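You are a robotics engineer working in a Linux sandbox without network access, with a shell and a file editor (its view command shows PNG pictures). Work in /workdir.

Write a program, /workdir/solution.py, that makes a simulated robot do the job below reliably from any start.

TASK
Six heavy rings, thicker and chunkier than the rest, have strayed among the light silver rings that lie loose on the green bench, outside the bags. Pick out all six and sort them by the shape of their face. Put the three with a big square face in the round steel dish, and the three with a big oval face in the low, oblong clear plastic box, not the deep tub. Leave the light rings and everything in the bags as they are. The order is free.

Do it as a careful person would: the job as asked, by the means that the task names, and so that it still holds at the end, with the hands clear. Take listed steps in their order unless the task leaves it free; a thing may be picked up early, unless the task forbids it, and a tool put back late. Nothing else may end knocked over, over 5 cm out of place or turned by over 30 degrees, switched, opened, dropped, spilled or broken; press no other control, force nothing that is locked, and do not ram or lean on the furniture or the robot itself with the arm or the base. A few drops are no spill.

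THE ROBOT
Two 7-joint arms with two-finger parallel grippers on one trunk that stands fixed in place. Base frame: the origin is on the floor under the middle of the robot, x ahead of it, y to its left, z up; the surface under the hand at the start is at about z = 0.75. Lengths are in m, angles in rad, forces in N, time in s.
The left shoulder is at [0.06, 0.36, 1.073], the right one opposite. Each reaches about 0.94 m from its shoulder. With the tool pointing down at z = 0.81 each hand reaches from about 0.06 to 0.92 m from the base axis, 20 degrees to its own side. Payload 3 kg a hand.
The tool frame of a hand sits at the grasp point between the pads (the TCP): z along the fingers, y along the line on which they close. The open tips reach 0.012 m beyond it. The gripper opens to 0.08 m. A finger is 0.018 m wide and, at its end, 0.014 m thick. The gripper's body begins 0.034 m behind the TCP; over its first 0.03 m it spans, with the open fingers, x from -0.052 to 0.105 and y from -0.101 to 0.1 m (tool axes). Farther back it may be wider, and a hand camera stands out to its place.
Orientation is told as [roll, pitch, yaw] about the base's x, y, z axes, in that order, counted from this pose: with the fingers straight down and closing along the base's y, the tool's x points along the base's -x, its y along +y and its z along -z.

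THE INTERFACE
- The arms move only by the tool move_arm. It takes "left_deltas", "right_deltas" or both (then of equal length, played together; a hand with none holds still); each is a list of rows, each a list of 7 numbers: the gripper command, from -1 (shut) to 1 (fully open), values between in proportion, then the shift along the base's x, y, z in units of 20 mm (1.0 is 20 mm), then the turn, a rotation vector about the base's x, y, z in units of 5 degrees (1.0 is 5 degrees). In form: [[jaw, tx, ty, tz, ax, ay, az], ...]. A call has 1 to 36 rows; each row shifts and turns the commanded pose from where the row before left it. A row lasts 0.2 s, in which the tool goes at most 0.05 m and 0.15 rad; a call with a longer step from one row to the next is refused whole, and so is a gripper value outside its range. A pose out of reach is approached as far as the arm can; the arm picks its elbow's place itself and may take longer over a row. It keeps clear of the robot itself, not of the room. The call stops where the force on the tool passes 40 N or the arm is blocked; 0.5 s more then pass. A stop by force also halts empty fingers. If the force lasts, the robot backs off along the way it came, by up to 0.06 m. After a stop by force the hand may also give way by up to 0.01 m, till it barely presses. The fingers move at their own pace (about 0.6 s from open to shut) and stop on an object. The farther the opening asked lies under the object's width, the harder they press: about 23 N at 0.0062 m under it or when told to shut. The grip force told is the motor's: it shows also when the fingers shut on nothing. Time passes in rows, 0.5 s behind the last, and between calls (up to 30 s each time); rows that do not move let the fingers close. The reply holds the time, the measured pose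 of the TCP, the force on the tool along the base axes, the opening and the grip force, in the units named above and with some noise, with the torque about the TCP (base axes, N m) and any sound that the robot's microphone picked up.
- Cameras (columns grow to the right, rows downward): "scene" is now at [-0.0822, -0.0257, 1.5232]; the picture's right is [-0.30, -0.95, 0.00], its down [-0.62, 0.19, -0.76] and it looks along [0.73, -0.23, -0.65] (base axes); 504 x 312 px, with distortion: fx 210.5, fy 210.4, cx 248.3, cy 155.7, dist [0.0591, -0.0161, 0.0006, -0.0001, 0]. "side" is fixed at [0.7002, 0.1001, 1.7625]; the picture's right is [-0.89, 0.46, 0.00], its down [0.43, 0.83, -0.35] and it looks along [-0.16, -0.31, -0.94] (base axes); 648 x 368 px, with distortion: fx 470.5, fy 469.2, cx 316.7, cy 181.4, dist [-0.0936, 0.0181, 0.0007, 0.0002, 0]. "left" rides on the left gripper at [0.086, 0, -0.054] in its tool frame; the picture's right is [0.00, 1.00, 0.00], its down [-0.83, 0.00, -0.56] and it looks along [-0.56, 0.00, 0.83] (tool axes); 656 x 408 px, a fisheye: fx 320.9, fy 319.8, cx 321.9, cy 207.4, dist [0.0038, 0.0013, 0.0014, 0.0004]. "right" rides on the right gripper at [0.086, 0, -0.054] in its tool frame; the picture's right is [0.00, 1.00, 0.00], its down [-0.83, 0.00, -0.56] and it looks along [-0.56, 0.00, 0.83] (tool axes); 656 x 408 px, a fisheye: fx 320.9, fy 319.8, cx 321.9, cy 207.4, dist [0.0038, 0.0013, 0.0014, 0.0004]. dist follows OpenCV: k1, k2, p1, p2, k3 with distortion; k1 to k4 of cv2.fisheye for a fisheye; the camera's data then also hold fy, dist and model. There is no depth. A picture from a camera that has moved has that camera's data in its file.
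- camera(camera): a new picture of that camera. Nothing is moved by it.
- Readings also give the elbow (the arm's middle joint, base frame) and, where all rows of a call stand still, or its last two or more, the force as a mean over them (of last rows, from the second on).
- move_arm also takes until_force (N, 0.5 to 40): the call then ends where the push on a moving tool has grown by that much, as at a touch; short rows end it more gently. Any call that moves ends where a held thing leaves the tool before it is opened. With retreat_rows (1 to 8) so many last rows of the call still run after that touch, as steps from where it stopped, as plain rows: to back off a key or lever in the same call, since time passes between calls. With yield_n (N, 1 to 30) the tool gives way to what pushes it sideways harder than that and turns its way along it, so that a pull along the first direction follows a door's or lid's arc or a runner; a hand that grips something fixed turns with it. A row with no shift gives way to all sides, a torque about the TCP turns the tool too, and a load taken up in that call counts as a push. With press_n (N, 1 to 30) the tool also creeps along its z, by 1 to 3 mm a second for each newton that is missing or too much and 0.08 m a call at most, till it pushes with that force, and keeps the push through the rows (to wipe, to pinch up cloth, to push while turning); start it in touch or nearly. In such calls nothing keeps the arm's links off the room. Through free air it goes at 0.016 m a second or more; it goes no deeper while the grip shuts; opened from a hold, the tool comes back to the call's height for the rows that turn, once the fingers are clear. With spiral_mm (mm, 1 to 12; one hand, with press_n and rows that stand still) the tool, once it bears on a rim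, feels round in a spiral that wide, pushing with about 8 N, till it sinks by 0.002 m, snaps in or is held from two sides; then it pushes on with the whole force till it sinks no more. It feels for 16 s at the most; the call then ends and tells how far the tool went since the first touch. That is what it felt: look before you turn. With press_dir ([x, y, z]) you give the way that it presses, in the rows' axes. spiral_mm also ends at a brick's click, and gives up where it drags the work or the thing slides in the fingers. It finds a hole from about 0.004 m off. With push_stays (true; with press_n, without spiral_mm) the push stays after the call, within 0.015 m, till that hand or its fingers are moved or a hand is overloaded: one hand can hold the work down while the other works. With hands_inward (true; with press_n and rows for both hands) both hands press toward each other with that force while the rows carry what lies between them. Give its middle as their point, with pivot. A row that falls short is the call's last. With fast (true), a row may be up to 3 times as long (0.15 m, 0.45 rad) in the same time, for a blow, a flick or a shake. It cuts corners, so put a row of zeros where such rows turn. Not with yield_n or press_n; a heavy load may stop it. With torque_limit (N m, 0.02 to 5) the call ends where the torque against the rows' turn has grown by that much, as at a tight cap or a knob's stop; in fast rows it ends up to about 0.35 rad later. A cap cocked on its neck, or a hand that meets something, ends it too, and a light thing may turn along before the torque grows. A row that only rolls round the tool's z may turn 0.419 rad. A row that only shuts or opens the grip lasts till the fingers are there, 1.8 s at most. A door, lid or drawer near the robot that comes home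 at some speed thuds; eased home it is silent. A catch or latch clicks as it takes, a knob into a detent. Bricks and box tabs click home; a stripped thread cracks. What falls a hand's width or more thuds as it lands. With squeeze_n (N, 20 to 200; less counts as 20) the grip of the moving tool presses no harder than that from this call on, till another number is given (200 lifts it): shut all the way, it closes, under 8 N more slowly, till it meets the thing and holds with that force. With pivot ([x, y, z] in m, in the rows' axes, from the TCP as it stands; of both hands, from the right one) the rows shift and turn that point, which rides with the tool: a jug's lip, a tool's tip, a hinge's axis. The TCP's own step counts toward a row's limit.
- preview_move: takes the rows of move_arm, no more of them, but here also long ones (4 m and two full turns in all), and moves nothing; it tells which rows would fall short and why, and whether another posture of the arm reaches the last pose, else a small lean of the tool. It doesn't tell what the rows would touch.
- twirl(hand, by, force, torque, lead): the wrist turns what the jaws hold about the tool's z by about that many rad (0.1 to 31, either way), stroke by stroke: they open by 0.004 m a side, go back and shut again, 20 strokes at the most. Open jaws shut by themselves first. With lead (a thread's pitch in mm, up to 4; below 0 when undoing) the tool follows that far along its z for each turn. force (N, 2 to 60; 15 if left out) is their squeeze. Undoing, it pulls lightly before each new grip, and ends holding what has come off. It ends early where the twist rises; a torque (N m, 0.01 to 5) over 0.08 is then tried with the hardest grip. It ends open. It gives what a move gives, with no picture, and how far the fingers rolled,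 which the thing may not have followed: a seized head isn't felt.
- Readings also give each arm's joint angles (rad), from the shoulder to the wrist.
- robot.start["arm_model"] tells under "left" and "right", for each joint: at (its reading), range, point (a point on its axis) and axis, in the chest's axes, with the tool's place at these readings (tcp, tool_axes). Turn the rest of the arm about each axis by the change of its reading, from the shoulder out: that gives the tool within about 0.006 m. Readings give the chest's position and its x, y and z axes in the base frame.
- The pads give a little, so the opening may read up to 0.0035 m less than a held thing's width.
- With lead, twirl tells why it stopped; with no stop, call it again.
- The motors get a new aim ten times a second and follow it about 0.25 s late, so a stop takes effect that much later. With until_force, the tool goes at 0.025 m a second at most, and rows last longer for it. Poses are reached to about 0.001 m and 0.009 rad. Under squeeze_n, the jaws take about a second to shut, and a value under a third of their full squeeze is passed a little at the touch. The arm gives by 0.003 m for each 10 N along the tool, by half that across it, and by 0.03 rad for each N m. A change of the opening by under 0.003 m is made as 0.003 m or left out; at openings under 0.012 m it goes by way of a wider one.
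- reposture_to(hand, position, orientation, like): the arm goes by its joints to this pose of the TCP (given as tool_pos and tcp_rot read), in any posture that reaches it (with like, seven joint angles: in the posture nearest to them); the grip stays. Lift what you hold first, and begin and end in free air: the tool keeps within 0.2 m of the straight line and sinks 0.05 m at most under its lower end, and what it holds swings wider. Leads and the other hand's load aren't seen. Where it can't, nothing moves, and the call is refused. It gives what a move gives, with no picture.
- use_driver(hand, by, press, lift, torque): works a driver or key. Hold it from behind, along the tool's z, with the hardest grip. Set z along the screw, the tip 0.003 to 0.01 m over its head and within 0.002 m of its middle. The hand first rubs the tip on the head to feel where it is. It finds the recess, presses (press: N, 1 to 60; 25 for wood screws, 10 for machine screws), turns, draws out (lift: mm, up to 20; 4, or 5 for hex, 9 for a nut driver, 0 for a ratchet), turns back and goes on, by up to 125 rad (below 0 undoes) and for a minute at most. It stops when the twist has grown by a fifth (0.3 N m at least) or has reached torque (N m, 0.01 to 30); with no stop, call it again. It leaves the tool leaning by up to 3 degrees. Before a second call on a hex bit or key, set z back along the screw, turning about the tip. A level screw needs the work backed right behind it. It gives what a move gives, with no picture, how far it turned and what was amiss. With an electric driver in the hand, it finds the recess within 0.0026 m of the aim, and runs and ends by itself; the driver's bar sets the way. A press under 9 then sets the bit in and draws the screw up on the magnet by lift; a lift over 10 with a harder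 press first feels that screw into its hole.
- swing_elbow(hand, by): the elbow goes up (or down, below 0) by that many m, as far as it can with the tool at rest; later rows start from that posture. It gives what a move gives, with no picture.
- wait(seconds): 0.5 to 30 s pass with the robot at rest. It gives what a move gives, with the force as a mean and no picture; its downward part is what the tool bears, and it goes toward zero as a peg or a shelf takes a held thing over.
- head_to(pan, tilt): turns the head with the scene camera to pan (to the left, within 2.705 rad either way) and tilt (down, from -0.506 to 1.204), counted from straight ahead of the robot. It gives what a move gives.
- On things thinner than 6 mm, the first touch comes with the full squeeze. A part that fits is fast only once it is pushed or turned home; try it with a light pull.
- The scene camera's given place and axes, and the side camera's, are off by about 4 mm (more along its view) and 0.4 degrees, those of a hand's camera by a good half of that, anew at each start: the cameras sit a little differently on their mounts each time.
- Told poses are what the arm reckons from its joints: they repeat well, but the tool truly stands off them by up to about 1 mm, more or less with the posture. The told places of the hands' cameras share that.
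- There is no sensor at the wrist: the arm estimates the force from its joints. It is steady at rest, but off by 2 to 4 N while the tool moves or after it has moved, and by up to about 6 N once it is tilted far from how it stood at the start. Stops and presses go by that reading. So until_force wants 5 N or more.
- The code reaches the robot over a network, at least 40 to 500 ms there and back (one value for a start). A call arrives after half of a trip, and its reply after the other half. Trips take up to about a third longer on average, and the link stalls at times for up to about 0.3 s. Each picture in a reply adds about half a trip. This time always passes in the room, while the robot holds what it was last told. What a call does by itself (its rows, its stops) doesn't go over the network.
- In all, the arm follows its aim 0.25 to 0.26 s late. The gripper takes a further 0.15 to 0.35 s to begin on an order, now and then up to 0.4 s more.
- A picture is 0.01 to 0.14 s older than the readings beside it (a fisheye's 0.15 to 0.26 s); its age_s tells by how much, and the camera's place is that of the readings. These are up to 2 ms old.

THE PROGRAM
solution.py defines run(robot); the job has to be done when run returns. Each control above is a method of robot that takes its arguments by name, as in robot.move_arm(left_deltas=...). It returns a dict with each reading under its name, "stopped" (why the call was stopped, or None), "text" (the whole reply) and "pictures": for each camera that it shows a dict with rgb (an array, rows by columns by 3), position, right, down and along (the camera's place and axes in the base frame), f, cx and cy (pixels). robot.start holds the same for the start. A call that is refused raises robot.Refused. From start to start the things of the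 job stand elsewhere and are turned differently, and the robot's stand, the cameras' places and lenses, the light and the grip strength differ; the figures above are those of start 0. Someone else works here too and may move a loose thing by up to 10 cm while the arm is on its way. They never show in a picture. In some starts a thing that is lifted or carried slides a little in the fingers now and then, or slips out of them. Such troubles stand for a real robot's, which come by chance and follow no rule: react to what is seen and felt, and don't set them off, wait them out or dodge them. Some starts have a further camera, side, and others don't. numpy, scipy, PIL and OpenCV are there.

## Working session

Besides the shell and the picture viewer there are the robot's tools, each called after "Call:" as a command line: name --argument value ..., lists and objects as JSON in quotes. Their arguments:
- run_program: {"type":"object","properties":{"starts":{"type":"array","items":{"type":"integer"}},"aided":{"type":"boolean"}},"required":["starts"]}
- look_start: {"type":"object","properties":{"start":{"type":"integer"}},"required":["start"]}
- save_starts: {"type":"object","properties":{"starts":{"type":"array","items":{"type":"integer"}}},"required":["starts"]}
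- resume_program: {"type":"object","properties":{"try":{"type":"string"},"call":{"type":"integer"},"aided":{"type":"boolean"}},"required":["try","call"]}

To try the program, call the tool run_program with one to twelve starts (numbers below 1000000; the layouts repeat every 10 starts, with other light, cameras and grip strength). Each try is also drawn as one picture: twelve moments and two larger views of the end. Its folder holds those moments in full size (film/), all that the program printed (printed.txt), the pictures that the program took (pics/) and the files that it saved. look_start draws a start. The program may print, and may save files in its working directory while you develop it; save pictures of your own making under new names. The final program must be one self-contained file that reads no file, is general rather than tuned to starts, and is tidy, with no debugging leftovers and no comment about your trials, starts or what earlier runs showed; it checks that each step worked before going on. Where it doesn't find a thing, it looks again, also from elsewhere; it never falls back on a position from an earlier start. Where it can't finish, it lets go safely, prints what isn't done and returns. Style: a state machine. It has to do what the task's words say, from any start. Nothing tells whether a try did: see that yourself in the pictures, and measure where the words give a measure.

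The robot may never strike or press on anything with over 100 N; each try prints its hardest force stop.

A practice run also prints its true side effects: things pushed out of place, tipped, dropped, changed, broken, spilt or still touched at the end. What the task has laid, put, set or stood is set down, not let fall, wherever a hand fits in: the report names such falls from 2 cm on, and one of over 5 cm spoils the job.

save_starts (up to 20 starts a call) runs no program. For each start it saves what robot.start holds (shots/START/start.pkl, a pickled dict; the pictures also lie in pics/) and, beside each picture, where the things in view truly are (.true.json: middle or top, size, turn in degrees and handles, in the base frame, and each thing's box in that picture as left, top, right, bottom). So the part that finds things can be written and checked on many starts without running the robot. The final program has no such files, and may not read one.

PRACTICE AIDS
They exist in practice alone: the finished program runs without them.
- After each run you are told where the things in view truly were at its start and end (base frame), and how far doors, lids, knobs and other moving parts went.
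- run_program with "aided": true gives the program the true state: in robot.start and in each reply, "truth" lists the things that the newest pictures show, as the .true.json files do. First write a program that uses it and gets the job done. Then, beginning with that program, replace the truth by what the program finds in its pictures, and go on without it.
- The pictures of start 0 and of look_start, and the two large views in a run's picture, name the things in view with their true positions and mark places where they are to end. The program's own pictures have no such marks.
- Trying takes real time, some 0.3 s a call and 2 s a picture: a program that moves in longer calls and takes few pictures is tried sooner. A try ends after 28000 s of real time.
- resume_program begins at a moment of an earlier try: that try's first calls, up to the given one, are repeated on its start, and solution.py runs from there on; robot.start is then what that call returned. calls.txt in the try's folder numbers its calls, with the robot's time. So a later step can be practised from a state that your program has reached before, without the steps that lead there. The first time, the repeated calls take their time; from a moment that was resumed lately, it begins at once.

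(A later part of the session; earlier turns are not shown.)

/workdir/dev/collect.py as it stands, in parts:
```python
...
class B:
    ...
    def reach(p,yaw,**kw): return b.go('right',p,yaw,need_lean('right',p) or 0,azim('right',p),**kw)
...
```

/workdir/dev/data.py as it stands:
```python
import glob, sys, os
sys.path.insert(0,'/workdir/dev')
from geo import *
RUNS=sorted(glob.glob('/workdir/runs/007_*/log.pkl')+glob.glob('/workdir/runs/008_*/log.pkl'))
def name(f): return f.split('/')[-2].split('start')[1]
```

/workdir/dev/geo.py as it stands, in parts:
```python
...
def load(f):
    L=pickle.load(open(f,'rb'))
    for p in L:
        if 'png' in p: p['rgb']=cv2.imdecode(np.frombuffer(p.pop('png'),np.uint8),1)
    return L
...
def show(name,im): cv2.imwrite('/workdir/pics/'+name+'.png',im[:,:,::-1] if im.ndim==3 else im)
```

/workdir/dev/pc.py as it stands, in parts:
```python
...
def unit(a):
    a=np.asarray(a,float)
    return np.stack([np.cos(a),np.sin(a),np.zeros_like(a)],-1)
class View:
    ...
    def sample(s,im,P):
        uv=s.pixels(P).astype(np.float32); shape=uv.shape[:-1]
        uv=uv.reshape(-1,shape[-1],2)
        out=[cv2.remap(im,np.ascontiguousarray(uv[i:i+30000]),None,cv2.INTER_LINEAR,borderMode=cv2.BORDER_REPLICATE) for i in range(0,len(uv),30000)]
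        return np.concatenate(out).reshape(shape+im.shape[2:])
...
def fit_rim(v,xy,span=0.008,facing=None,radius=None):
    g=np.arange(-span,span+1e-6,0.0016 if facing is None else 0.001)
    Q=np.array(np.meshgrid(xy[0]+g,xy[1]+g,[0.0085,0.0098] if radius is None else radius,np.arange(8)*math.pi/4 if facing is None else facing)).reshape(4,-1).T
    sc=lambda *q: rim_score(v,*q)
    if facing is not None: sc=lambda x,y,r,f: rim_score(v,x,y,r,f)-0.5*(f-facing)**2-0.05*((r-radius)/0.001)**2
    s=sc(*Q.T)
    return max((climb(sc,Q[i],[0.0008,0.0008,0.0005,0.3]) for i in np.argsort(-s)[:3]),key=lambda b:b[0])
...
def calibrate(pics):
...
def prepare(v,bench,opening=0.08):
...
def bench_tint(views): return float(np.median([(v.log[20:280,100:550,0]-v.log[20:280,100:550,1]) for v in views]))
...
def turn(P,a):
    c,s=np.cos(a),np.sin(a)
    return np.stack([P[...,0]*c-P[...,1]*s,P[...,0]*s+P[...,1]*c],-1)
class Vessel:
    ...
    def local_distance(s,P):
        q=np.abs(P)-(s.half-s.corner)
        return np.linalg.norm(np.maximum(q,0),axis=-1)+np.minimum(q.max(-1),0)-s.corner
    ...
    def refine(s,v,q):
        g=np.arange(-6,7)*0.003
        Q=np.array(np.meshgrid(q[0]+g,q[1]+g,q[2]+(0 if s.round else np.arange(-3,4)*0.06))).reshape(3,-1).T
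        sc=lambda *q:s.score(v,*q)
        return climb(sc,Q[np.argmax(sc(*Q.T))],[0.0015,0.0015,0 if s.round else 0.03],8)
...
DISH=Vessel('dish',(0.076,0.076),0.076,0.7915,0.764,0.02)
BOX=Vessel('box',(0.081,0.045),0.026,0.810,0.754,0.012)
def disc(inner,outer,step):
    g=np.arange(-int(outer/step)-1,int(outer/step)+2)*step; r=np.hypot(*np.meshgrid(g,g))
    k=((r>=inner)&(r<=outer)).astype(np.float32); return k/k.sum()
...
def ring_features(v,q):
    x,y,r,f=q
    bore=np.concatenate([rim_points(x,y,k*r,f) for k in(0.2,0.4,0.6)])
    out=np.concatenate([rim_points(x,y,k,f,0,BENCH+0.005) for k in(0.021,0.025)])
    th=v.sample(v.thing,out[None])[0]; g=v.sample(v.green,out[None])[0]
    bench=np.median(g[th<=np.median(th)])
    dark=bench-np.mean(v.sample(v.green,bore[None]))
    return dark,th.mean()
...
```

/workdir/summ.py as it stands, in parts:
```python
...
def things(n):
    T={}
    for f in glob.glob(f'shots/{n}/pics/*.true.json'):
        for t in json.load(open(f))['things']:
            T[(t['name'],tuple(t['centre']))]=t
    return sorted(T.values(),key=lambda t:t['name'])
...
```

View /workdir/pics/a.png

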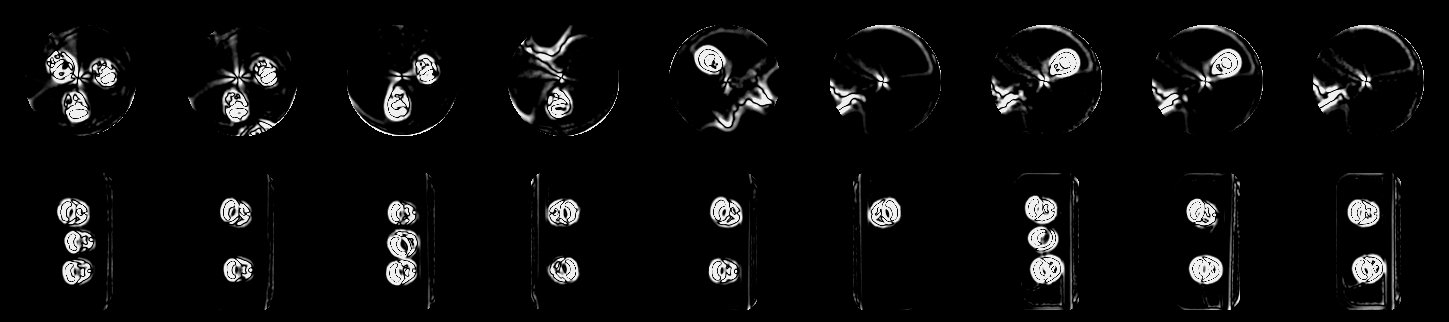

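```bash
cd /workdir && cat > dev/t19.py <<'E'
import sys,time,os; sys.path.insert(0,'dev')
from data import *
from pc import *
step=0.0005
g=np.arange(-150,151)*step; P=np.stack(np.meshgrid(g,g,indexing='ij'),-1)
if not os.path.exists('dev/cont.pkl'):
  R=[]
  for f in RUNS:
    L=load(f); S=[p for p in L if p['kind']=='survey']; sh=calibrate(S); b=bench_tint([View(p) for p in S]); n={'dish':0,'box':0}
    for p in L:
        if p['kind'] not in('cont','placed'): continue
        t=p['thing']; V=DISH if 'dish' in t['name'] else BOX
        n[V.name]+=p['kind']=='placed'
        v=prepare(View(p,sh),b,p['w']); s,q=V.refine(v,np.array([*t['centre'][:2],math.radians(t['yaw'])]))
        xy=turn(P,q[2])+q[:2]; R.append((V.name,n[V.name],v.sample(v.green,np.dstack([xy,np.full(xy.shape[:2],V.floor+0.004)]))))
  pickle.dump(R,open('dev/cont.pkl','wb'))
R=pickle.load(open('dev/cont.pkl','rb'))
for s1,s2,lo,hi in((0.9,1.8,0.006,0.03),(1.2,2.2,0.006,0.03),(1.2,2.2,0.012,0.04),(1.2,2.2,0.02,0.05),(1.5,3,0.02,0.05),(1.5,3,0.03,0.08),(1.8,4.4,0.04,0.1)):
  for mode in(0,1):
    o=[]
    for V in(DISH,BOX):
        inside=V.local_distance(P)<-V.taper; T=[];F=[]
        for n,k,a in R:
            if n!=V.name: continue
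            if not V.round: a=np.minimum(a,np.median(a[inside]))
            fine=cv2.GaussianBlur(a,(0,0),s2)-cv2.GaussianBlur(a,(0,0),s1)
            e=(np.clip((np.abs(fine)-lo)/(hi-lo),0,1)*inside).astype(np.float32)
            if mode: 
                gx,gy=np.gradient(fine); z=((gx+1j*gy)**2/(gx*gx+gy*gy+1e-12)); z=np.dstack([np.ones_like(gx),z.real,z.imag]).astype(np.float32)*e[...,None]
            else: z=e[...,None]
            z=cv2.resize(z,(151,151),interpolation=cv2.INTER_AREA).reshape(151,151,-1); Q=P[::2,::2]; c=[]
            for i in range(k+1):
                m=cv2.filter2D(z,-1,disc(0,0.012,0.001)).reshape(z.shape); m=m[...,0]-(np.hypot(m[...,1],m[...,2]) if mode else 0)
                j=np.unravel_index(m.argmax(),m.shape); c.append(m[j]); z[np.linalg.norm(Q-Q[j],axis=-1)<0.016]=0
            F.append(c[k]); T+=c[:k]
        o+=[np.round(np.sort(T)[[0,5]],2),np.round(np.sort(F)[[-6,-1]],2)]
    print(s1,s2,lo,hi,mode,*o)
E
python dev/t19.py
```

```text
0.9 1.8 0.006 0.03 0 [0.51 0.54] [0.21 0.25] [0.48 0.52] [0.15 0.17]
0.9 1.8 0.006 0.03 1 [0.42 0.46] [0.17 0.19] [0.42 0.45] [0.07 0.11]
1.2 2.2 0.006 0.03 0 [0.56 0.6 ] [0.27 0.35] [0.55 0.6 ] [0.16 0.19]
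1.2 2.2 0.006 0.03 1 [0.46 0.5 ] [0.2  0.26] [0.48 0.5 ] [0.09 0.13]
1.2 2.2 0.012 0.04 0 [0.41 0.45] [0.19 0.21] [0.39 0.43] [0.08 0.12]
1.2 2.2 0.012 0.04 1 [0.34 0.36] [0.14 0.16] [0.35 0.37] [0.03 0.06]
1.2 2.2 0.02 0.05 0 [0.29 0.33] [0.11 0.16] [0.24 0.28] [0.05 0.09]
1.2 2.2 0.02 0.05 1 [0.22 0.24] [0.08 0.11] [0.22 0.24] [0.02 0.03]
1.5 3 0.02 0.05 0 [0.44 0.51] [0.24 0.3 ] [0.43 0.48] [0.09 0.13]
1.5 3 0.02 0.05 1 [0.36 0.41] [0.15 0.19] [0.39 0.41] [0.04 0.05]
1.5 3 0.03 0.08 0 [0.27 0.32] [0.14 0.16] [0.22 0.25] [0.03 0.09]
1.5 3 0.03 0.08 1 [0.2  0.23] [0.07 0.1 ] [0.19 0.21] [0.01 0.04]
1.8 4.4 0.04 0.1 0 [0.37 0.43] [0.24 0.28] [0.3  0.33] [0.06 0.17]
1.8 4.4 0.04 0.1 1 [0.28 0.34] [0.14 0.17] [0.26 0.27] [0.02 0.05]
```

```bash
cd /workdir && cat > dev/t20.py <<'E'
import sys,time,os; sys.path.insert(0,'dev')
from data import *
from pc import *
s=pickle.load(open('shots/0/start.pkl','rb'))
for h in('left','right'):
    m=s['arm_model'][h]; print(h,[j['range'] for j in m['joints']] if 'joints' in m else {k:(v if k!='x' else 0) for k,v in m.items()})
R={}
for f in RUNS:
    L=load(f); S=[p for p in L if p['kind']=='survey']; sh=calibrate(S); b=bench_tint([View(p) for p in S])
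    for p in L:
        if p['kind'] not in('top','face','grasp'): continue
        t=p['thing']; v=prepare(View(p,sh),b,p['w'])
        if p['kind']=='top': sc,q=fit_rim(v,t['centre'],0.0112); q0=q
        else: sc,q=fit_rim(v,q0,0.006,q0[3],q0[2])
        e=q[:2]+0.0013*unit(q[3])[:2]-t['centre'][:2]
        R.setdefault((p['kind'],'heavy' in t['name']),[]).append((sc,*ring_features(v,q),q[2]*1000,np.hypot(*e)*1000,np.hypot(*(q-q0)[:2])*1000))
np.set_printoptions(suppress=True,linewidth=150)
for k,a in R.items(): print(k,len(a),'score dark clutter r err moved\n',np.round(np.percentile(a,[0,3,50,97,100],axis=0),2))
E
python dev/t20.py; cat runs/009_start0/calls.txt | head -5; grep -h -i "fall short" -r runs/00[2-6]*/printed.txt | head -5 | cut -c1-400
```

```text
left {'at': [0.55711, -0.27489, 0.14608, 2.3651, 0.04555, 1.04894, 0.67527], 'range': [[-2.86234, 2.86234], [-1.72788, 1.72788], [-2.86234, 2.86234], [0.10472, 3.03687], [-2.86234, 2.86234], [-0.57596, 3.12414], [-3.64774, 2.07694]], 'point': [[0.06, 0.36, 0.0], [0.06, 0.36, 0.0], [-0.0128, 0.4054, 0.3041], [0.0475, 0.3536, 0.3263], [0.3371, 0.117, 0.2063], [0.3371, 0.117, 0.2063], [0.4058, 0.0619, 0.0994]], 'axis': [[0.0, 0.0, -1.0], [0.5288, 0.8488, 0.0], [0.2304, -0.1436, -0.9624], [0.6421, 0.7656, 0.0395], [-0.6767, 0.5418, 0.4984], [0.625, 0.7806, 0.0001], [-0.0002, 0.0001, 1.0]], 'slides': [False, False, False, False, False, False, False], 'tcp': [0.4058, 0.0619, -0.0006], 'tool_axes': [[-1.0, -0.0001, -0.0002], [-0.0001, 1.0, -0.0001], [0.0002, -0.0001, -1.0]]}
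right {'at': [0.0295, -0.47019, 0.08517, 2.45865, 0.04206, 1.15139, 0.08796], 'range': [[-2.86234, 2.86234], [-1.72788, 1.72788], [-2.86234, 2.86234], [0.10472, 3.03687], [-2.86234, 2.86234], [-0.57596, 3.12414], [-3.64774, 2.07694]], 'point': [[0.06, -0.36, 0.0], [0.06, -0.36, 0.0], [-0.0831, -0.3642, 0.2817], [-0.0101, -0.355, 0.3189], [0.3725, -0.3177, 0.2381], [0.3725, -0.3177, 0.2381], [0.4602, -0.3099, 0.1312]], 'axis': [[0.0, 0.0, 1.0], [-0.0295, 0.9996, 0.0], [-0.4529, -0.0134, 0.8915], [-0.1052, 0.9937, -0.0385], [0.91, 0.0806, -0.4066], [-0.0882, 0.9961, -0.0001], [0.0006, -0.0001, -1.0]], 'slides': [False, False, False, False, False, False, False], 'tcp': [0.4602, -0.3099, 0.0312], 'tool_axes': [[-1.0, -0.0004, -0.0006], [-0.0004, 1.0, -0.0001], [0.0006, -0.0001, -1.0]]}
('top', False) 14 score dark clutter r err moved
 [[ 0.42 -0.07  0.06  8.62  3.92  0.  ]
 [ 0.44 -0.06  0.08  8.72  3.95  0.  ]
 [ 0.93  0.23  0.12 11.05  5.6   0.  ]
 [ 1.02  0.29  1.   11.18  7.62  0.  ]
 [ 1.02  0.29  1.   11.19  7.85  0.  ]]
('face', False) 14 score dark clutter r err moved
 [[ 0.08 -0.05  0.11  8.41  3.01  4.41]
 [ 0.09 -0.03  0.11  8.63  3.33  4.73]
 [ 0.16  0.15  0.15 10.93  8.38  6.46]
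 [ 0.76  0.39  1.   11.31 12.11  8.83]
 [ 0.78  0.47  1.   11.32 12.28  8.96]]
('top', True) 84 score dark clutter r err moved
 [[ 0.8   0.44  0.    8.09  0.16  0.  ]
 [ 0.86  0.49  0.    8.16  0.35  0.  ]
 [ 1.15  0.65  0.    9.2   1.61  0.  ]
 [ 1.39  0.85  0.15 10.24  4.01  0.  ]
 [ 1.41  0.86  0.26 10.45  4.93  0.  ]]
('face', True) 168 score dark clutter r err moved
 [[ 0.52  0.27  0.    7.82  0.04  0.07]
 [ 0.68  0.31  0.    8.01  0.18  0.24]
 [ 0.92  0.44  0.    8.81  1.35  1.15]
 [ 1.13  0.64  0.13 10.05  3.38  3.41]
 [ 1.2   0.7   0.46 10.16  3.75  4.4 ]]
('grasp', True) 84 score dark clutter r err moved
 [[ 0.07  0.03  0.11  7.57  0.22  0.15]
 [ 0.42  0.06  0.14  7.63  0.4   0.37]
 [ 0.6   0.33  0.18  8.73  1.77  1.23]
 [ 1.2   0.65  0.31  9.83  4.06  4.12]
 [ 1.29  0.71  1.   10.27  8.4   7.97]]
1 1.8 s move_arm
2 3.3 s move_arm
3 5.9 s move_arm
4 12.4 s move_arm
5 13.6 s move_arm
{'stopped': None, 'text': 'right hand would fall short: row 1 (row 1: the arm is stretched; short by 0.236 m and 0.0 rad; no clear posture reaches the last pose from here)', 'right hand would fall short': 'row 1 (row 1: the arm is stretched; short by 0.236 m and 0.0 rad; no clear posture reaches the last pose from here)', 'truth': [{'name': 'heavy square ring', 'centre': [0.73, -0.303, 0.756], 'si
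```

Create /workdir/solution.py:
```python
"""Sorts six heavy signet rings by their face: square into the steel dish, oval into the low box.

Everything is found with the hand cameras. The job is a state machine (class Job):

    SURVEY -> CHOOSE -> INSPECT -> IDENTIFY -> GRASP -> CARRY -> PLACE -> VERIFY -> CHOOSE ...

RELAY passes a ring to the other arm, RECOVER follows a move that failed, FINISH clears the hands.
Lengths are in metres and angles in radians, in the base frame unless they are said to be otherwise.
"""
import math
from dataclasses import dataclass
from enum import Enum, auto

import cv2
import numpy as np
from scipy.optimize import least_squares
from scipy.spatial.transform import Rotation

# The bench.
BENCH_Z = 0.75
AREA = ((0.24, 1.0), (-0.72, 0.46))     # x and y range that is searched and mapped
CLEAR_Z = 0.85                          # from this TCP height on, the hand passes over bags and vessels

# A heavy ring lies on its side, tilted, since it is much wider at the face than at the back.
RINGS_PER_SHAPE = 3
RING_RADIUS = 0.012
RING_Z = 0.757
RIM_Z = 0.7618
RIM_TILT = 0.35
FACE_Z = 0.7582
FACE_TILT = 0.18
FACE_PIXEL = 0.00025
LIKELY, POSSIBLE = 1.0, 0.6             # ranks from which a spot is looked at first, and at all

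# The hand, in its tool frame.
FINGERS_DOWN = np.diag([-1.0, 1.0, -1.0])
CAMERA_AT = np.array([0.086, 0.0, -0.055])
CAMERA_AXES = np.array([[0.0, 1.0, 0.0], [-0.8264, 0.0, -0.563], [-0.563, 0.0, 0.8264]])
PAD_MIDDLES = np.array([[0.0, -0.0455, 0.0035], [0.0, 0.0455, 0.0035]])
OPEN, GRASP_OPENING, RELEASE_PLAY, EMPTY_WIDTH = 0.08, 0.038, 0.009, 0.005
WRIST_REACH = 0.703
TOUCH_FORCE = 8

# Places to look from: TCP x, y, z, yaw, and the lean of the fingers along x.
SURVEY_ROUTES = (
    ((0.49, -0.36, 1.07, 0.0, -0.3), (0.49, 0.02, 1.07, 0.0, -0.3), (0.60, 0.03, 0.95, 0.0, -0.05),
     (0.66, -0.17, 0.95, 0.0, -0.12), (0.66, -0.38, 0.95, 0.0, -0.12)),
    ((0.74, -0.40, 0.96, 3.0, 0.35), (0.73, -0.17, 0.96, 3.1, 0.35), (0.63, 0.06, 0.96, 3.2, 0.35),
     (0.47, 0.08, 0.99, 3.2, 0.0), (0.47, -0.16, 0.99, 3.1, 0.0), (0.47, -0.42, 0.99, 2.9, 0.0)),
)


class Trouble(Exception):
    """A move could not be planned or did not arrive."""


class Slipped(Exception):
    """The held ring has left the fingers."""


# ---------------------------------------------------------------------------------------- geometry

def wrap(angle, period=2 * math.pi):
    return (angle + period / 2) % period - period / 2


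def unit(angle):
    return np.stack([np.cos(angle), np.sin(angle)], -1)


def length(vectors):
    return np.linalg.norm(vectors, axis=-1)


def turned(xy, angle):
    cos, sin = np.cos(angle), np.sin(angle)
    return np.stack([xy[..., 0] * cos - xy[..., 1] * sin, xy[..., 0] * sin + xy[..., 1] * cos], -1)


def at_height(xy, z):
    xy = np.asarray(xy, float)
    return np.concatenate([xy, np.broadcast_to(z, xy.shape[:-1])[..., None]], -1)


def combinations(*values):
    """All combinations of the given values, one row each."""
    return np.stack(np.meshgrid(*values, indexing="ij"), -1).reshape(-1, len(values))


def square_grid(half, step):
    ticks = np.arange(-round(half / step), round(half / step) + 1) * step
    return np.stack(np.meshgrid(ticks, ticks, indexing="ij"), -1)


def area_grid(step):
    return np.stack(np.meshgrid(*(np.arange(*span, step) for span in AREA), indexing="ij"), -1)


def disc(radius, step, inner=0.0):
    r = length(square_grid(radius, step))
    return ((r >= inner) & (r <= radius)).astype(np.uint8)


def disc_mean(image, radius, step, inner=0.0):
    kernel = disc(radius, step, inner).astype(np.float32)
    return cv2.filter2D(image.astype(np.float32), -1, kernel / kernel.sum())


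def blur(image, sigma):
    return cv2.GaussianBlur(image, (0, 0), sigma)


def peaks(image, spacing, floor, most):
    """Indices of the highest local maxima of an image."""
    top = (image >= cv2.dilate(image, np.ones((spacing, spacing), np.uint8))) & (image > floor)
    return [tuple(index) for index in np.argwhere(top)[np.argsort(-image[top])[:most]]]


def climb(score, start, step, rounds):
    """Pattern search for a maximum of score, which rates rows of parameters."""
    moves = combinations(*[(0, -1, 1) if size else (0,) for size in step]) * step
    for _ in range(rounds):
        values = score(start + moves)
        best = int(np.argmax(values))
        start = start + moves[best]
        if best == 0:
            moves = moves / 2
    return float(values[best]), start


def tool_axes(yaw, lean):
    """The tool's axes as columns. lean points where the fingertips swing to, its length is the angle."""
    tilt = Rotation.from_rotvec(at_height(np.asarray(lean)[..., ::-1] * (1, -1), 0.0))
    spin = Rotation.from_rotvec(np.multiply.outer(yaw, (0.0, 0.0, 1.0)))
    return (tilt * spin).as_matrix() @ FINGERS_DOWN


def hand_points(opening):
    """Points on the underside of the hand in the tool frame: (fingers, body with camera)."""
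    fingers = [(x, side * (opening / 2 + out), z) for x in (-0.009, 0, 0.009) for side in (-1, 1)
               for out, z in ((0, 0.012), (0.007, 0.012), (0.014, 0.012), (0.02, -0.014), (0.026, -0.022))]
    body = [(x, y, -0.034) for x in (-0.022, 0.022) for y in np.linspace(-0.102, 0.102, 17)]
    body += [(0, -0.102, -0.034), (0, 0.102, -0.034), (-0.052, -0.018, -0.044), (-0.052, 0.018, -0.044)]
    body += [(x, y, z) for x, z in ((0.075, -0.06), (0.095, -0.048), (0.113, -0.07)) for y in (-0.015, 0.015)]
    return np.array(fingers), np.array(body)


@dataclass
class Pose:
    """A pose of the TCP, or many of them."""
    pos: np.ndarray
    yaw: np.ndarray
    lean: np.ndarray

    def __getitem__(self, index):
        return Pose(self.pos[index], self.yaw[index], self.lean[index])

    @property
    def axes(self):
        return tool_axes(self.yaw, self.lean)

    def place(self, points):
        """Where points of the tool frame lie."""
        return self.pos[..., None, :] + points @ np.swapaxes(self.axes, -1, -2)

    def drawn_back(self, z):
        """This pose, drawn back along the fingers until it is at least that high."""
        along = self.axes[..., 2]
        rise = np.maximum(z - self.pos[..., 2:], 0.0)
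        return Pose(self.pos + along / along[..., 2:] * rise, self.yaw, self.lean)


# ---------------------------------------------------------------------------------------- pictures

def fisheye(picture, points):
    """Pixels of points that are given in the camera's own axes."""
    off_axis = length(points[..., :2]) + 1e-9
    angle = np.arctan2(off_axis, points[..., 2])
    bent = angle * np.polyval([*picture["dist"][::-1], 1.0], angle * angle)
    scale = (bent / off_axis)[..., None] * (picture["f"], picture["fy"])
    return points[..., :2] * scale + (picture["cx"], picture["cy"])


def hand_pixels(picture, points, mount_error=0.0):
    return fisheye(picture, (np.asarray(points) - CAMERA_AT) @ CAMERA_AXES.T - mount_error)


def find_mount_error(pictures):
    """How far the camera sits off its told place, from where the open hand's black pads show."""
    brightness = np.max([blur(p["rgb"], 1.0).max(-1) for p in pictures], 0)
    found = []
    for u, v in hand_pixels(pictures[0], PAD_MIDDLES).astype(int):
        window = brightness[v - 55:v + 56, u - 55:u + 56]
        black, usual = np.percentile(window, (10, 50))
        pad = (window < black + 0.35 * (usual - black)).astype(np.uint8)
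        pad = cv2.morphologyEx(pad, cv2.MORPH_OPEN, np.ones((9, 9), np.uint8))
        count, _, stats, middles = cv2.connectedComponentsWithStats(pad)
        if count < 2:
            return np.zeros(3)
        found.append(middles[1 + np.argmax(stats[1:, cv2.CC_STAT_AREA])] + (u - 55, v - 55))
    fit = least_squares(lambda error: (hand_pixels(pictures[0], PAD_MIDDLES, error) - found).ravel(),
                        np.zeros(3), x_scale=1e-3)
    return fit.x if np.abs(fit.fun).max() < 4 and length(fit.x) < 0.015 else np.zeros(3)


def log_colours(picture):
    return np.log(blur(picture["rgb"].astype(np.float32), 0.6) + 12)


def find_bench_tint(pictures):
    """Log of red over green on the bare bench, the greenest thing that fills much of the pictures."""
    colours = np.array([log_colours(p)[20:280:2, 100:550:2] for p in pictures])
    return float(np.percentile(colours[..., 0] - colours[..., 1], 25)) + 0.05


class View:
    """A hand camera's picture, as layers that are read at points in space."""

    def __init__(self, picture, mount_error, bench_tint, opening):
        self.picture = picture
        self.axes = np.array([picture["right"], picture["down"], picture["along"]], float)
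        self.eye = np.array(picture["position"], float) + mount_error @ self.axes
        colours = log_colours(picture)
        self.red, self.green = colours[..., 0].copy(), colours[..., 1].copy()
        self.thing = np.clip((blur(self.red - self.green, 0.8) - bench_tint - 0.14) / 0.2, 0, 1)
        self.seen = self._past_the_hand(opening)

    def _past_the_hand(self, opening):
        middle = np.array([self.picture["cx"], self.picture["cy"]])
        corners = [(0.009, opening / 2 + 0.014, 0.012), (-0.009, opening / 2, 0.012)]
        (outer, tip), (inner, _) = hand_pixels(self.picture, corners) - middle
        v, u = np.indices(self.red.shape) - middle[::-1, None, None]
        below = v - tip + 18
        beside = (np.abs(u) > outer + 16 + below) & (below < 80)
        between = (np.abs(u) < inner - 18) & (below < 95) & (opening > 0.035)
        seen = ((below < 0) | beside | between) & (np.hypot(u, v) < 1.04 * self.picture["f"])
        seen[[0, -1]] = seen[:, [0, -1]] = False
        return seen.astype(np.float32)

    def read(self, points, *layers):
        """The layers' values at an array of points, one array for each layer."""
        pixels = fisheye(self.picture, (points - self.eye) @ self.axes.T).astype(np.float32)
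        pixels = pixels.reshape(-1, *pixels.shape[-2:])
        return [cv2.remap(layer, pixels, None, cv2.INTER_LINEAR, borderMode=cv2.BORDER_REPLICATE)
                .reshape(points.shape[:-1]) for layer in layers]

    def sees(self, xy, vessels):
        """Which places on the bench show well: steeply enough, and behind neither hand nor vessel."""
        points = at_height(xy, RING_Z)
        seen = self.read(points, self.seen)[0] > 0.99
        seen &= length(xy - self.eye[:2]) < 1.35 * (self.eye[2] - RING_Z)
        for vessel in vessels:
            if vessel.pose is not None:
                for z in np.linspace(RING_Z, vessel.rim, 4):
                    on_ray = xy + (self.eye[:2] - xy) * (z - RING_Z) / (self.eye[2] - RING_Z)
                    seen &= vessel.distance(on_ray, z) > 0.005
        return seen


# ------------------------------------------------------------------------------------------- rings

@dataclass
class Ring:
    """A spot that may hold a heavy ring, with what is known about it so far."""
    xy: np.ndarray
    rank: float
    rim: np.ndarray = None      # x, y, radius of its upper rim, and the direction of its face
    across: float = 0.0         # the best direction for the fingers to close along
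    shape: str = None

    def take_rim(self, rim):
        self.rim, self.across = rim, rim[3] + math.pi / 2
        self.xy = rim[:2] + 0.0013 * unit(rim[3])


def rim_points(rims, radius):
    """Points on circles in the planes of the rims."""
    local = radius[..., None, None] * unit(np.linspace(0, 2 * math.pi, 28, endpoint=False))
    xy = rims[..., None, :2] + turned(local * (math.cos(RIM_TILT), 1), rims[..., 3:])
    return at_height(xy, RIM_Z + local[..., 0] * math.sin(RIM_TILT))


def fit_rim(view, xy, span, known=None):
    """Fits the bright, tilted upper rim of a lying heavy ring near xy. Returns (score, rim)."""
    def score(rims):
        on, inside, outside = (view.read(rim_points(rims, rims[:, 2] + step), view.red)[0]
                               for step in (0, -0.0026, 0.0026))
        value = (np.tanh((on - inside) / 1.2) + 0.6 * np.tanh((on - outside) / 1.2)).mean(-1)
        if known is not None:
            value = value - 0.5 * (rims[:, 3] - known[3]) ** 2 - (220 * (rims[:, 2] - known[2])) ** 2
        return value

    steps = np.arange(-span, span + 1e-6, 0.0016 if known is None else 0.001)
    radii, facings = ((0.0085, 0.0098), np.arange(8) * math.pi / 4) if known is None else known[2:]
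    rims = combinations(xy[0] + steps, xy[1] + steps, radii, facings)
    fits = [climb(score, rim, (0.0008, 0.0008, 0.0005, 0.3), 12) for rim in rims[np.argsort(-score(rims))[:3]]]
    return max(fits, key=lambda fit: fit[0])


def bore_and_clutter(view, rim):
    """How much darker than the bench the bore is (a light ring's is not), and how crowded it is around."""
    bore, = view.read(rim_points(rim, rim[2] * np.array([0.2, 0.4, 0.6])), view.green)
    around = rim[:2] + np.array([0.021, 0.025])[:, None, None] * unit(np.linspace(0, 2 * math.pi, 28))
    thing, green = view.read(at_height(around, RING_Z), view.thing, view.green)
    return float(np.median(green[thing <= np.median(thing)]) - bore.mean()), float(thing.mean())


def find_rings(view, vessels):
    """Dark holes with a bright rim and small lone blobs, ranked by how like a heavy ring they look."""
    step = 0.0015
    grid = area_grid(step)
    thing, red, green = view.read(at_height(grid, RIM_Z), view.thing, view.red, view.green)
    seen = view.sees(grid, vessels)
    usable = disc_mean(seen, 0.012, step) > 0.85
    around = disc_mean(thing * seen, 0.027, step, 0.019)
    blob = disc_mean(thing * seen, 0.012, step) - around
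    hole = np.minimum(disc_mean(red, 0.0115, step, 0.007) - disc_mean(red, 0.004, step) - 0.5 * around,
                      disc_mean(green, 0.024, step, 0.016) - disc_mean(green, 0.004, step))
    rings = []
    for index in peaks(hole * usable, 13, 0.25, 12) + peaks(blob * usable, 13, 0.2, 12):
        if all(length(grid[index] - ring.xy) > 0.014 for ring in rings):
            score, rim = fit_rim(view, grid[index], 0.0064)
            bore, _ = bore_and_clutter(view, rim)
            rank = min(score, 0.7) + np.clip(bore, 0, min(0.6, 2 * abs(score))) - 1.3 * around[index]
            rings.append(Ring(rim[:2] if score > 0.4 else grid[index], float(rank)))
    return rings


def find_lump(view, xy):
    """Middle and long direction of a ring-sized thing near xy, seen from straight above, or None."""
    step = 0.0005
    grid = xy + square_grid(0.035, step)
    thing, = view.read(at_height(grid, RIM_Z), view.thing)
    mask = cv2.morphologyEx((thing > 0.4).astype(np.uint8), cv2.MORPH_CLOSE, disc(0.003, step))
    lumps = []
    for contour in cv2.findContours(mask, cv2.RETR_EXTERNAL, cv2.CHAIN_APPROX_NONE)[0]:
        (column, row), sides, angle = cv2.minAreaRect(contour)
        middle = grid[0, 0] + np.array([row, column]) * step
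        if 0.016 < max(sides) * step < 0.032 and min(sides) * step > 0.009 and length(middle - xy) < 0.018:
            lumps.append((middle, (math.pi / 2 if sides[0] > sides[1] else 0.0) - math.radians(angle)))
    return min(lumps, key=lambda lump: length(lump[0] - xy), default=None)


def relief(image):
    return blur(image, 1.6) - blur(image, 6)


def face_pattern(shape, scale):
    """The highlights and grooves of a face, drawn in millimetres about its middle."""
    y, x = np.moveaxis(square_grid(0.0075, FACE_PIXEL) * (-1000, 1000) / scale, -1, 0)

    def spot(side, up, width, height):
        return np.exp(-((np.abs(x) - side) / width) ** 4 - ((y - up) / height) ** 2)

    def oval(width, height):
        return np.exp(-((np.hypot(x / width, (y - 1.1) / height) - 1) * width / 0.6) ** 2)

    if shape == "square":       # straight upper edge, a cross in relief, straight lower edge
        drawing = (spot(0, 5.6, 3.9, 1.0) + spot(2.1, 0.2, 1.3, 1.1) + 0.6 * spot(0, -2.7, 0.8, 0.9)
                   + 0.5 * spot(0, -5.2, 5.5, 1.1))
    else:                       # a boss in an oval groove, with a highlight above and below
        drawing = (spot(0, 4.6, 1.8, 0.8) + 1.2 * spot(0, -6.2, 1.3, 0.9) - 0.3 * oval(5.1, 5.4)
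                   + 0.25 * oval(3.9, 4.0) * (y > 0) + 0.25 * oval(6.2, 6.6) * (y < -1))
    return relief(drawing.astype(np.float32))


def read_face(view, rim):
    """'square' or 'oval' where the ring's face matches one pattern well and clearly better, else None."""
    down, side = np.moveaxis(square_grid(0.012, FACE_PIXEL), -1, 0)
    local = np.stack([rim[2] + 0.003 + down * math.sin(FACE_TILT), side], -1)
    points = at_height(rim[:2] + turned(local, rim[3]), FACE_Z - down * math.cos(FACE_TILT))
    face = relief(view.read(points, view.red)[0])[10:-10, 10:-10]
    (worse, _), (better, shape) = sorted(
        (max(cv2.matchTemplate(face, face_pattern(shape, scale), cv2.TM_CCOEFF_NORMED).max()
             for scale in (0.92, 1.0, 1.08)), shape) for shape in ("square", "oval"))
    return shape if better > 0.56 and better - worse > 0.17 else None


# ------------------------------------------------------------------------------- vessels and bench

class Vessel:
    """The dish or the box: a rounded rectangle at its rim, narrower by taper at its foot."""

    def __init__(self, name, half, corner, taper, rim, floor):
        self.name, self.half, self.corner = name, np.array(half), corner
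        self.taper, self.rim, self.floor = taper, rim, floor
        self.round = half[0] == half[1]
        self.pose = None        # x, y, direction of the long axis
        self.count = 0          # rings seen to lie in it
        rays = unit(np.linspace(0, 2 * math.pi, 72, endpoint=False))[:, None] * np.arange(0.03, 0.1, 1e-4)[:, None]
        self.outline = rays[np.arange(len(rays)), np.abs(self._local_distance(rays)).argmin(1)]
        normals = self.outline - np.clip(self.outline, corner - self.half, self.half - corner)
        self.normals = normals / length(normals)[:, None]

    def _local_distance(self, xy):
        beyond = np.abs(xy) - (self.half - self.corner)
        x, y = beyond[..., 0], beyond[..., 1]
        return np.hypot(np.maximum(x, 0), np.maximum(y, 0)) + np.minimum(np.maximum(x, y), 0) - self.corner

    def distance(self, xy, z):
        """Level distance from the wall at height z; below zero inside."""
        depth = np.clip((self.rim - z) / (self.rim - BENCH_Z), 0, 1)
        return self._local_distance(turned(xy - self.pose[:2], -self.pose[2])) + self.taper * depth

    def _outline_score(self, view, poses):
        """How well the outlines at these poses part something grey from the green bench."""
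        normals = turned(self.normals, poses[:, 2:])
        edge = poses[:, None, :2] + turned(self.outline, poses[:, 2:])
        if not self.round:      # the foot of the clear box shows outside its rim; the dish mirrors the bench
            shrink = (view.eye[2] - self.rim) / (view.eye[2] - BENCH_Z)
            foot = view.eye[:2] + (edge - self.taper * normals - view.eye[:2]) * shrink
            edge = np.where(((foot - edge) * normals).sum(-1, keepdims=True) > 0, foot, edge)
        contrast = 0.0
        for out in (-0.005, -0.002, 0.005, 0.002):
            thing, seen = view.read(at_height(edge + out * normals, self.rim), view.thing, view.seen)
            contrast = contrast - np.sign(out) * thing / 2
        return (contrast * seen).sum(-1) / np.maximum(seen.sum(-1), 48)

    def _guesses(self, view):
        step = 0.003
        grid = area_grid(step)
        thing, seen = view.read(at_height(grid, self.rim - 0.006), view.thing, view.seen)
        angles = [0.0] if self.round else np.arange(18) * math.pi / 18
        responses = []
        for angle in angles:
            distance = self._local_distance(turned(square_grid(0.108, step), -angle))
            parts = (distance < -0.012, np.abs(distance + 0.007) < 0.005, np.abs(distance - 0.009) < 0.005)
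            kernel = sum(weight * part / part.sum() for weight, part in zip((0.4, 0.6, -1.0), parts))
            responses.append(cv2.filter2D((thing - 0.5) * seen, -1, kernel, borderType=cv2.BORDER_CONSTANT))
        best_angle = np.argmax(responses, 0)
        return [np.append(grid[index], angles[best_angle[index]])
                for index in peaks(np.max(responses, 0), 9, 0.35, 6)]

    def _refine(self, view, pose):
        steps = np.arange(-5, 6) * 0.0035
        turns = 0.0 if self.round else np.arange(-2, 3) * 0.07
        poses = combinations(pose[0] + steps, pose[1] + steps, pose[2] + turns)
        start = poses[np.argmax(self._outline_score(view, poses))]
        return climb(lambda rows: self._outline_score(view, rows), start,
                     (0.0017, 0.0017, 0.0 if self.round else 0.035), 8)

    def locate(self, views):
        """Takes the pose from the nearest view that shows it well. Returns whether any did."""
        fits = []
        for view in views:
            tries = [] if self.pose is None else [self._refine(view, self.pose)]
            if not tries or tries[0][0] < 0.8:
                tries += [self._refine(view, guess) for guess in self._guesses(view)]
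            fits += [(score - length(pose[:2] - view.eye[:2]), pose) for score, pose in tries if score > 0.63]
        if fits:
            self.pose = max(fits, key=lambda fit: fit[0])[1]
        return bool(fits)

    def contents(self, view):
        """Places of the rings inside: patches of sharp detail on the smooth floor."""
        step = 0.0005
        local = square_grid(0.075, step)
        xy = self.pose[:2] + turned(local, self.pose[2])
        inside = self._local_distance(local) < -self.taper - 0.002
        green, = view.read(at_height(xy, self.floor + 0.004), view.green)
        if not self.round:      # glare on the plastic is no ring
            green = np.minimum(green, np.median(green[inside]))
        detail = np.clip((np.abs(blur(green, 1.8) - blur(green, 0.9)) - 0.006) / 0.024, 0, 1) * inside
        rings = []
        while len(rings) <= RINGS_PER_SHAPE:
            density = disc_mean(detail, RING_RADIUS, step)
            index = np.unravel_index(density.argmax(), density.shape)
            if density[index] < 0.35:
                break
            rings.append(xy[index])
            detail[length(local - local[index]) < 0.016] = 0
        return np.reshape(rings, (-1, 2))


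class Bench:
    """A map of what lies on the bench, other than the two vessels."""
    STEP = 0.002
    LOOSE_TOP, BAG_TOP = 0.778, 0.82

    def __init__(self, vessels):
        self.vessels = vessels
        self.grid = area_grid(self.STEP)
        self.things = np.zeros(self.grid.shape[:2], np.uint8)
        self.pale = np.zeros_like(self.things)

    def update(self, views):
        """Redraws what the views show, each place from the nearest of them."""
        nearest = np.full(self.things.shape, np.inf)
        points = at_height(self.grid, RING_Z)
        for view in views:
            distance = length(points - view.eye)
            use = view.sees(self.grid, self.vessels) & (distance < nearest)
            thing, green = view.read(points, view.thing, view.green)
            bare = use & (thing < 0.2)
            if bare.any():
                nearest[use] = distance[use]
                self.things[use] = thing[use] > 0.55
                self.pale[use] = ((thing > 0.55) & (green > np.median(green[bare])))[use]

    def distance_to(self, mask):
        """A function that gives the level distance of places from the marked cells."""
        cells = cv2.distanceTransform(1 - mask, cv2.DIST_L2, 5) * self.STEP

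        def distance(xy):
            index = np.rint((xy - self.grid[0, 0]) / self.STEP).astype(int)
            index = np.clip(index, 0, np.array(cells.shape) - 1)
            return cells[index[..., 0], index[..., 1]]
        return distance

    def without(self, mask, xy):
        return mask if xy is None else mask * (length(self.grid - xy) > 0.021)

    def clearance(self, ring_at=None, into=None):
        """A function that gives how far points stay from all but the ring at ring_at and the vessel into."""
        loose = self.distance_to(self.without(self.things, ring_at))
        bags = self.distance_to(cv2.morphologyEx(self.without(self.pale, ring_at), cv2.MORPH_OPEN,
                                                 disc(0.012, self.STEP)))
        vessels = [vessel for vessel in self.vessels if vessel is not into and vessel.pose is not None]

        def clearance(points):
            xy, z = points[..., :2], points[..., 2]
            gaps = [np.maximum(loose(xy), z - self.LOOSE_TOP), np.maximum(bags(xy), z - self.BAG_TOP)]
            gaps += [np.maximum(vessel.distance(xy, z), z - vessel.rim) for vessel in vessels]
            return np.min(gaps, 0)
        return clearance


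# -------------------------------------------------------------------------------------------- arms

class Arm:
    """One arm with its gripper and its camera."""

    def __init__(self, robot, side):
        self.robot, self.side = robot, side
        self.mirror = 1 if side == "right" else -1
        self.shoulder = np.array([0.06, -0.36 * self.mirror, 1.073])
        self.jaw, self.holding = 1.0, False
        self.samples, self.mount_error, self.bench_tint = [], np.zeros(3), 0.0
        self._take(robot.start)

    def _take(self, reply):
        self.opening = reply[f"{self.side}_grip_width"]
        self.joints = reply[f"{self.side}_joint angles"]
        pos = np.array(reply[f"{self.side}_tool_pos"], float)
        axes = Rotation.from_euler("xyz", reply[f"{self.side}_tcp_rot"]).as_matrix() @ FINGERS_DOWN
        along = axes[:, 2]
        lean = along[:2] / max(length(along[:2]), 1e-9) * math.atan2(length(along[:2]), -along[2])
        spin = axes @ tool_axes(0.0, lean).T
        level = tool_axes(0.0, lean) @ FINGERS_DOWN
        spin = level.T @ spin @ level
        by_wrist = self.bearing(pos) - self.mirror * self.joints[6]
        self.pose = Pose(pos, by_wrist + wrap(math.atan2(spin[1, 0], spin[0, 0]) - by_wrist), lean)

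    def bearing(self, place):
        return math.atan2(place[1] - self.shoulder[1], place[0] - self.shoulder[0])

    def range_to(self, place):
        return float(length(place[:2] - self.shoulder[:2]))

    def yaws(self, place, step):
        """The yaws that the wrist allows at a place."""
        return self.bearing(place) + self.mirror * np.arange(-1.9, 3.5, step)

    def leans(self, place):
        directions = unit(self.bearing(place) + np.arange(8) * math.pi / 4)
        return np.vstack([np.zeros(2)] + [angle * directions for angle in (0.07, 0.14, 0.22, 0.32, 0.44)])

    def reaches(self, poses):
        along = poses.axes[..., 2]
        to_flange = poses.pos - 0.207 * along - self.shoulder
        ahead = (to_flange * along).sum(-1)
        return np.hypot(ahead, length(to_flange - ahead[..., None] * along) - 0.088) < WRIST_REACH

    def _rows(self, path, step, turn):
        rows, start = [], self.pose
        for goal in path:
            swing = abs(goal.yaw - start.yaw) + length(goal.lean - start.lean)
            count = max(1, math.ceil(length(goal.pos - start.pos) / step), math.ceil(swing / turn))
            axes = tool_axes(np.linspace(start.yaw, goal.yaw, count + 1), np.linspace(start.lean, goal.lean, count + 1))
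            turns = Rotation.from_matrix(axes[1:] @ np.swapaxes(axes[:-1], 1, 2)).as_rotvec() / math.radians(5)
            shift = (goal.pos - start.pos) / count / 0.02
            rows += [[self.jaw, *shift.tolist(), *row] for row in turns.tolist()]
            start = goal
        return rows

    def _play(self, rows, **options):
        """Plays rows. Returns whether they all ran."""
        stopped = None
        while rows and not stopped:
            reply = self.robot.move_arm(**{f"{self.side}_deltas": rows[:36]}, **options)
            rows, stopped = rows[36:], reply["stopped"]
            self._take(self.robot.wait(seconds=0.5) if stopped and self.holding else reply)
            if self.holding and self.opening < EMPTY_WIDTH:
                self.holding = False
                raise Slipped
        return not stopped

    def _still(self, count):
        return [[self.jaw, 0, 0, 0, 0, 0, 0]] * count

    def can_go(self, goal):
        path = [self.pose.drawn_back(CLEAR_Z), goal.drawn_back(CLEAR_Z), goal]
        reply = self.robot.preview_move(**{f"{self.side}_deltas": self._rows(path, 0.2, 0.6)})
        return not any("fall short" in key for key in reply)

    def move(self, *path):
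        """Moves through free air and comes to rest."""
        self._play(self._rows(path, 0.03 if self.holding else 0.04, 0.14) + self._still(2))
        if length(self.pose.pos - path[-1].pos) > 0.01 or abs(self.pose.yaw - path[-1].yaw) > 0.1:
            raise Trouble("the hand did not arrive")

    def lower(self, goal):
        """Feels its way down to goal. Returns how far above it a touch has stopped the hand."""
        self._play(self._rows([goal], 0.004, 0.05) + self._still(2), until_force=TOUCH_FORCE)
        return self.pose.pos[2] - goal.pos[2]

    def rise(self, z=CLEAR_Z):
        if self.pose.pos[2] < z - 0.005:
            self._play(self._rows([self.pose.drawn_back(z)], 0.02, 0.14))
            if self.pose.pos[2] < z - 0.015:
                raise Trouble("the hand did not come up")

    def travel(self, goal, via=None):
        """Goes up, across (by way of the place via) and down to goal."""
        self.rise()
        above = goal.drawn_back(CLEAR_Z)
        if via is None:
            self.move(above)
        else:
            self.move(Pose(at_height(via, CLEAR_Z), (self.pose.yaw + goal.yaw) / 2, (self.pose.lean + goal.lean) / 2),
                      above)
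        if goal.pos[2] < CLEAR_Z - 0.001 and self.lower(goal) > 0.004:
            raise Trouble("something is in the way of the hand")

    def set_opening(self, opening):
        """Sets the opening for the moves to come."""
        self.jaw, self.holding = min(2 * opening / OPEN - 1, 1.0), False

    def grip(self):
        """Shuts the fingers. Returns whether they hold something the size of a ring."""
        self.set_opening(0.0)
        self._play(self._still(1))
        self.holding = 2 * EMPTY_WIDTH < self.opening < 2.4 * RING_RADIUS
        return self.holding

    def release(self):
        self.set_opening(self.opening + RELEASE_PLAY)
        self._play(self._still(1))

    def tidy_elbow(self):
        """Brings an elbow that has swung out to the side back above the arm."""
        if abs(self.joints[2]) > 0.7:
            bearing = self.bearing(self.pose.pos)
            like = [self.mirror * bearing, 0.3, 0.0, 2.0, 0.0, 0.9, self.mirror * (bearing - self.pose.yaw)]
            angles = Rotation.from_matrix(self.pose.axes @ FINGERS_DOWN).as_euler("xyz")
            try:
                self._take(self.robot.reposture_to(hand=self.side, position=self.pose.pos.tolist(),
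                                                   orientation=angles.tolist(), like=[float(q) for q in like]))
            except self.robot.Refused:
                pass

    def park(self, parked=True):
        """Takes the hand out of the other arm's way, or brings it back to the bench's edge."""
        edge, aside = (Pose(np.array([x, -self.mirror * y, z]), 0.0, np.zeros(2))
                       for x, y, z in ((0.35, 0.25, 1.12), (0.22, 0.36, 1.2)))
        self.rise()
        self.set_opening(OPEN)
        self.move(*([edge, aside] if parked else [edge]))

    def look(self):
        picture = self.robot.camera(camera=self.side)["pictures"][self.side]
        if self.opening > OPEN - 0.002 and len(self.samples) < 5:
            self.samples.append(picture)
            self.mount_error, self.bench_tint = find_mount_error(self.samples), find_bench_tint(self.samples)
        return View(picture, self.mount_error, self.bench_tint, self.opening)


# ---------------------------------------------------------------------------------------- planning

def best_pose(arm, poses, cost, opening, clearance, sight=None, sight_weight=1.0):
    """The cheapest pose that the arm reaches, with room for the hand and a free line to the point sight."""
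    hand = np.vstack(hand_points(opening))
    swept = np.vstack([hand - (0, 0, back) for back in (0.0, 0.02, 0.045)])

    def risk(some):
        gaps = clearance(some.place(swept))
        value = 600 * np.clip(0.009 - gaps.min(-1), 0, None) + 0.2 * (gaps <= 0).sum(-1)
        if sight is not None:
            ray = sight + (some.place(CAMERA_AT[None]) - sight) * np.linspace(0.1, 0.7, 13)[:, None]
            value += sight_weight * 500 * np.clip(0.006 - clearance(ray).min(-1), 0, None)
        return value

    cost = np.where(arm.reaches(poses) & arm.reaches(poses.drawn_back(CLEAR_Z)), cost, np.inf)
    order = np.argsort(cost)[:min(np.isfinite(cost).sum(), 6000)]
    total, rated = np.full(len(cost), np.inf), 0
    for _ in range(8):
        while rated < len(order) and cost[order[rated]] < total.min():
            some = order[rated:rated + 200]
            total[some] = cost[some] + risk(poses[some])
            rated += len(some)
        best = int(np.argmin(total))
        if not np.isfinite(total[best]):
            break
        if arm.can_go(poses[best]):
            return poses[best]
        alike = (np.abs(poses.yaw - poses.yaw[best]) < 0.25) & (length(poses.lean - poses.lean[best]) < 0.1)
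        total[alike], cost[alike] = np.inf, np.inf
        order = np.concatenate([order[:rated], order[rated:][~alike[order[rated:]]]])
    raise Trouble("the arm can't get there")


def plan_view(arm, target, yaw_cost, standoffs, heights, clearance):
    """A pose from which the camera sees the point target; the first standoff and height are preferred."""
    yaws, leans = arm.yaws(target, 0.1), arm.leans(target)
    i, j, k, m = combinations(*(np.arange(len(values)) for values in (yaws, leans, standoffs, heights))).T
    axes = tool_axes(yaws[i], leans[j])
    camera = axes @ CAMERA_AT
    xy = target[:2] - np.array(standoffs)[k, None] * unit(yaws[i]) - camera[:, :2]
    poses = Pose(at_height(xy, np.array(heights)[m]), yaws[i], leans[j])
    right, down, ahead = CAMERA_AXES @ np.einsum("nij,ni->jn", axes, target - poses.pos - camera)
    off_picture = (np.clip(np.abs(np.arctan2(down, ahead) + 0.02) - 0.33, 0, None)
                   + np.clip(np.abs(np.arctan2(right, ahead)) - 0.12, 0, None))
    cost = (yaw_cost(poses.yaw) + 0.03 * np.abs(poses.yaw - arm.pose.yaw) + 3 * length(poses.lean)
            + 0.3 * (k + m) + 20 * off_picture)
    return best_pose(arm, poses, cost, OPEN, clearance, target)


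def plan_grasp(arm, ring, clearance, jitter):
    """A pose with the ring between the pads and the fingertips just above the bench."""
    yaws, leans = arm.yaws(ring.xy, 0.1), arm.leans(ring.xy)
    i, j = combinations(np.arange(len(yaws)), np.arange(len(leans))).T
    poses = Pose(np.zeros((len(i), 3)), yaws[i], leans[j])
    axes = poses.axes
    z = BENCH_Z + 0.002 - poses.place(hand_points(GRASP_OPENING)[0])[..., 2].min(-1)
    poses.pos = at_height(ring.xy, RING_Z) + axes[..., 2] / axes[:, 2:, 2] * (z - RING_Z)[:, None]
    cost = (2 * np.abs(np.cos(poses.yaw - ring.across)) + 0.3 * np.abs(poses.yaw - arm.pose.yaw)
            + 6 * length(poses.lean) + 25 * np.abs(axes[:, 2, 1]) + jitter * np.random.rand(len(yaws))[i])
    cost[poses.place(hand_points(GRASP_OPENING)[1])[..., 2].min(-1) < BENCH_Z + 0.012] = np.inf
    return best_pose(arm, poses, cost, GRASP_OPENING, clearance, at_height(ring.xy, RIM_Z), 0.3)


def plan_release(arm, vessel, contents, hang, clearance):
    """A pose in the vessel, as low as the hand fits, with ring and fingers clear of the rings in it."""
    if vessel.round:
        slots = 0.023 * unit(np.arange(12) * math.pi / 6)
        yaws, slot_cost = arm.yaws(vessel.pose, 0.3), np.zeros(len(slots))
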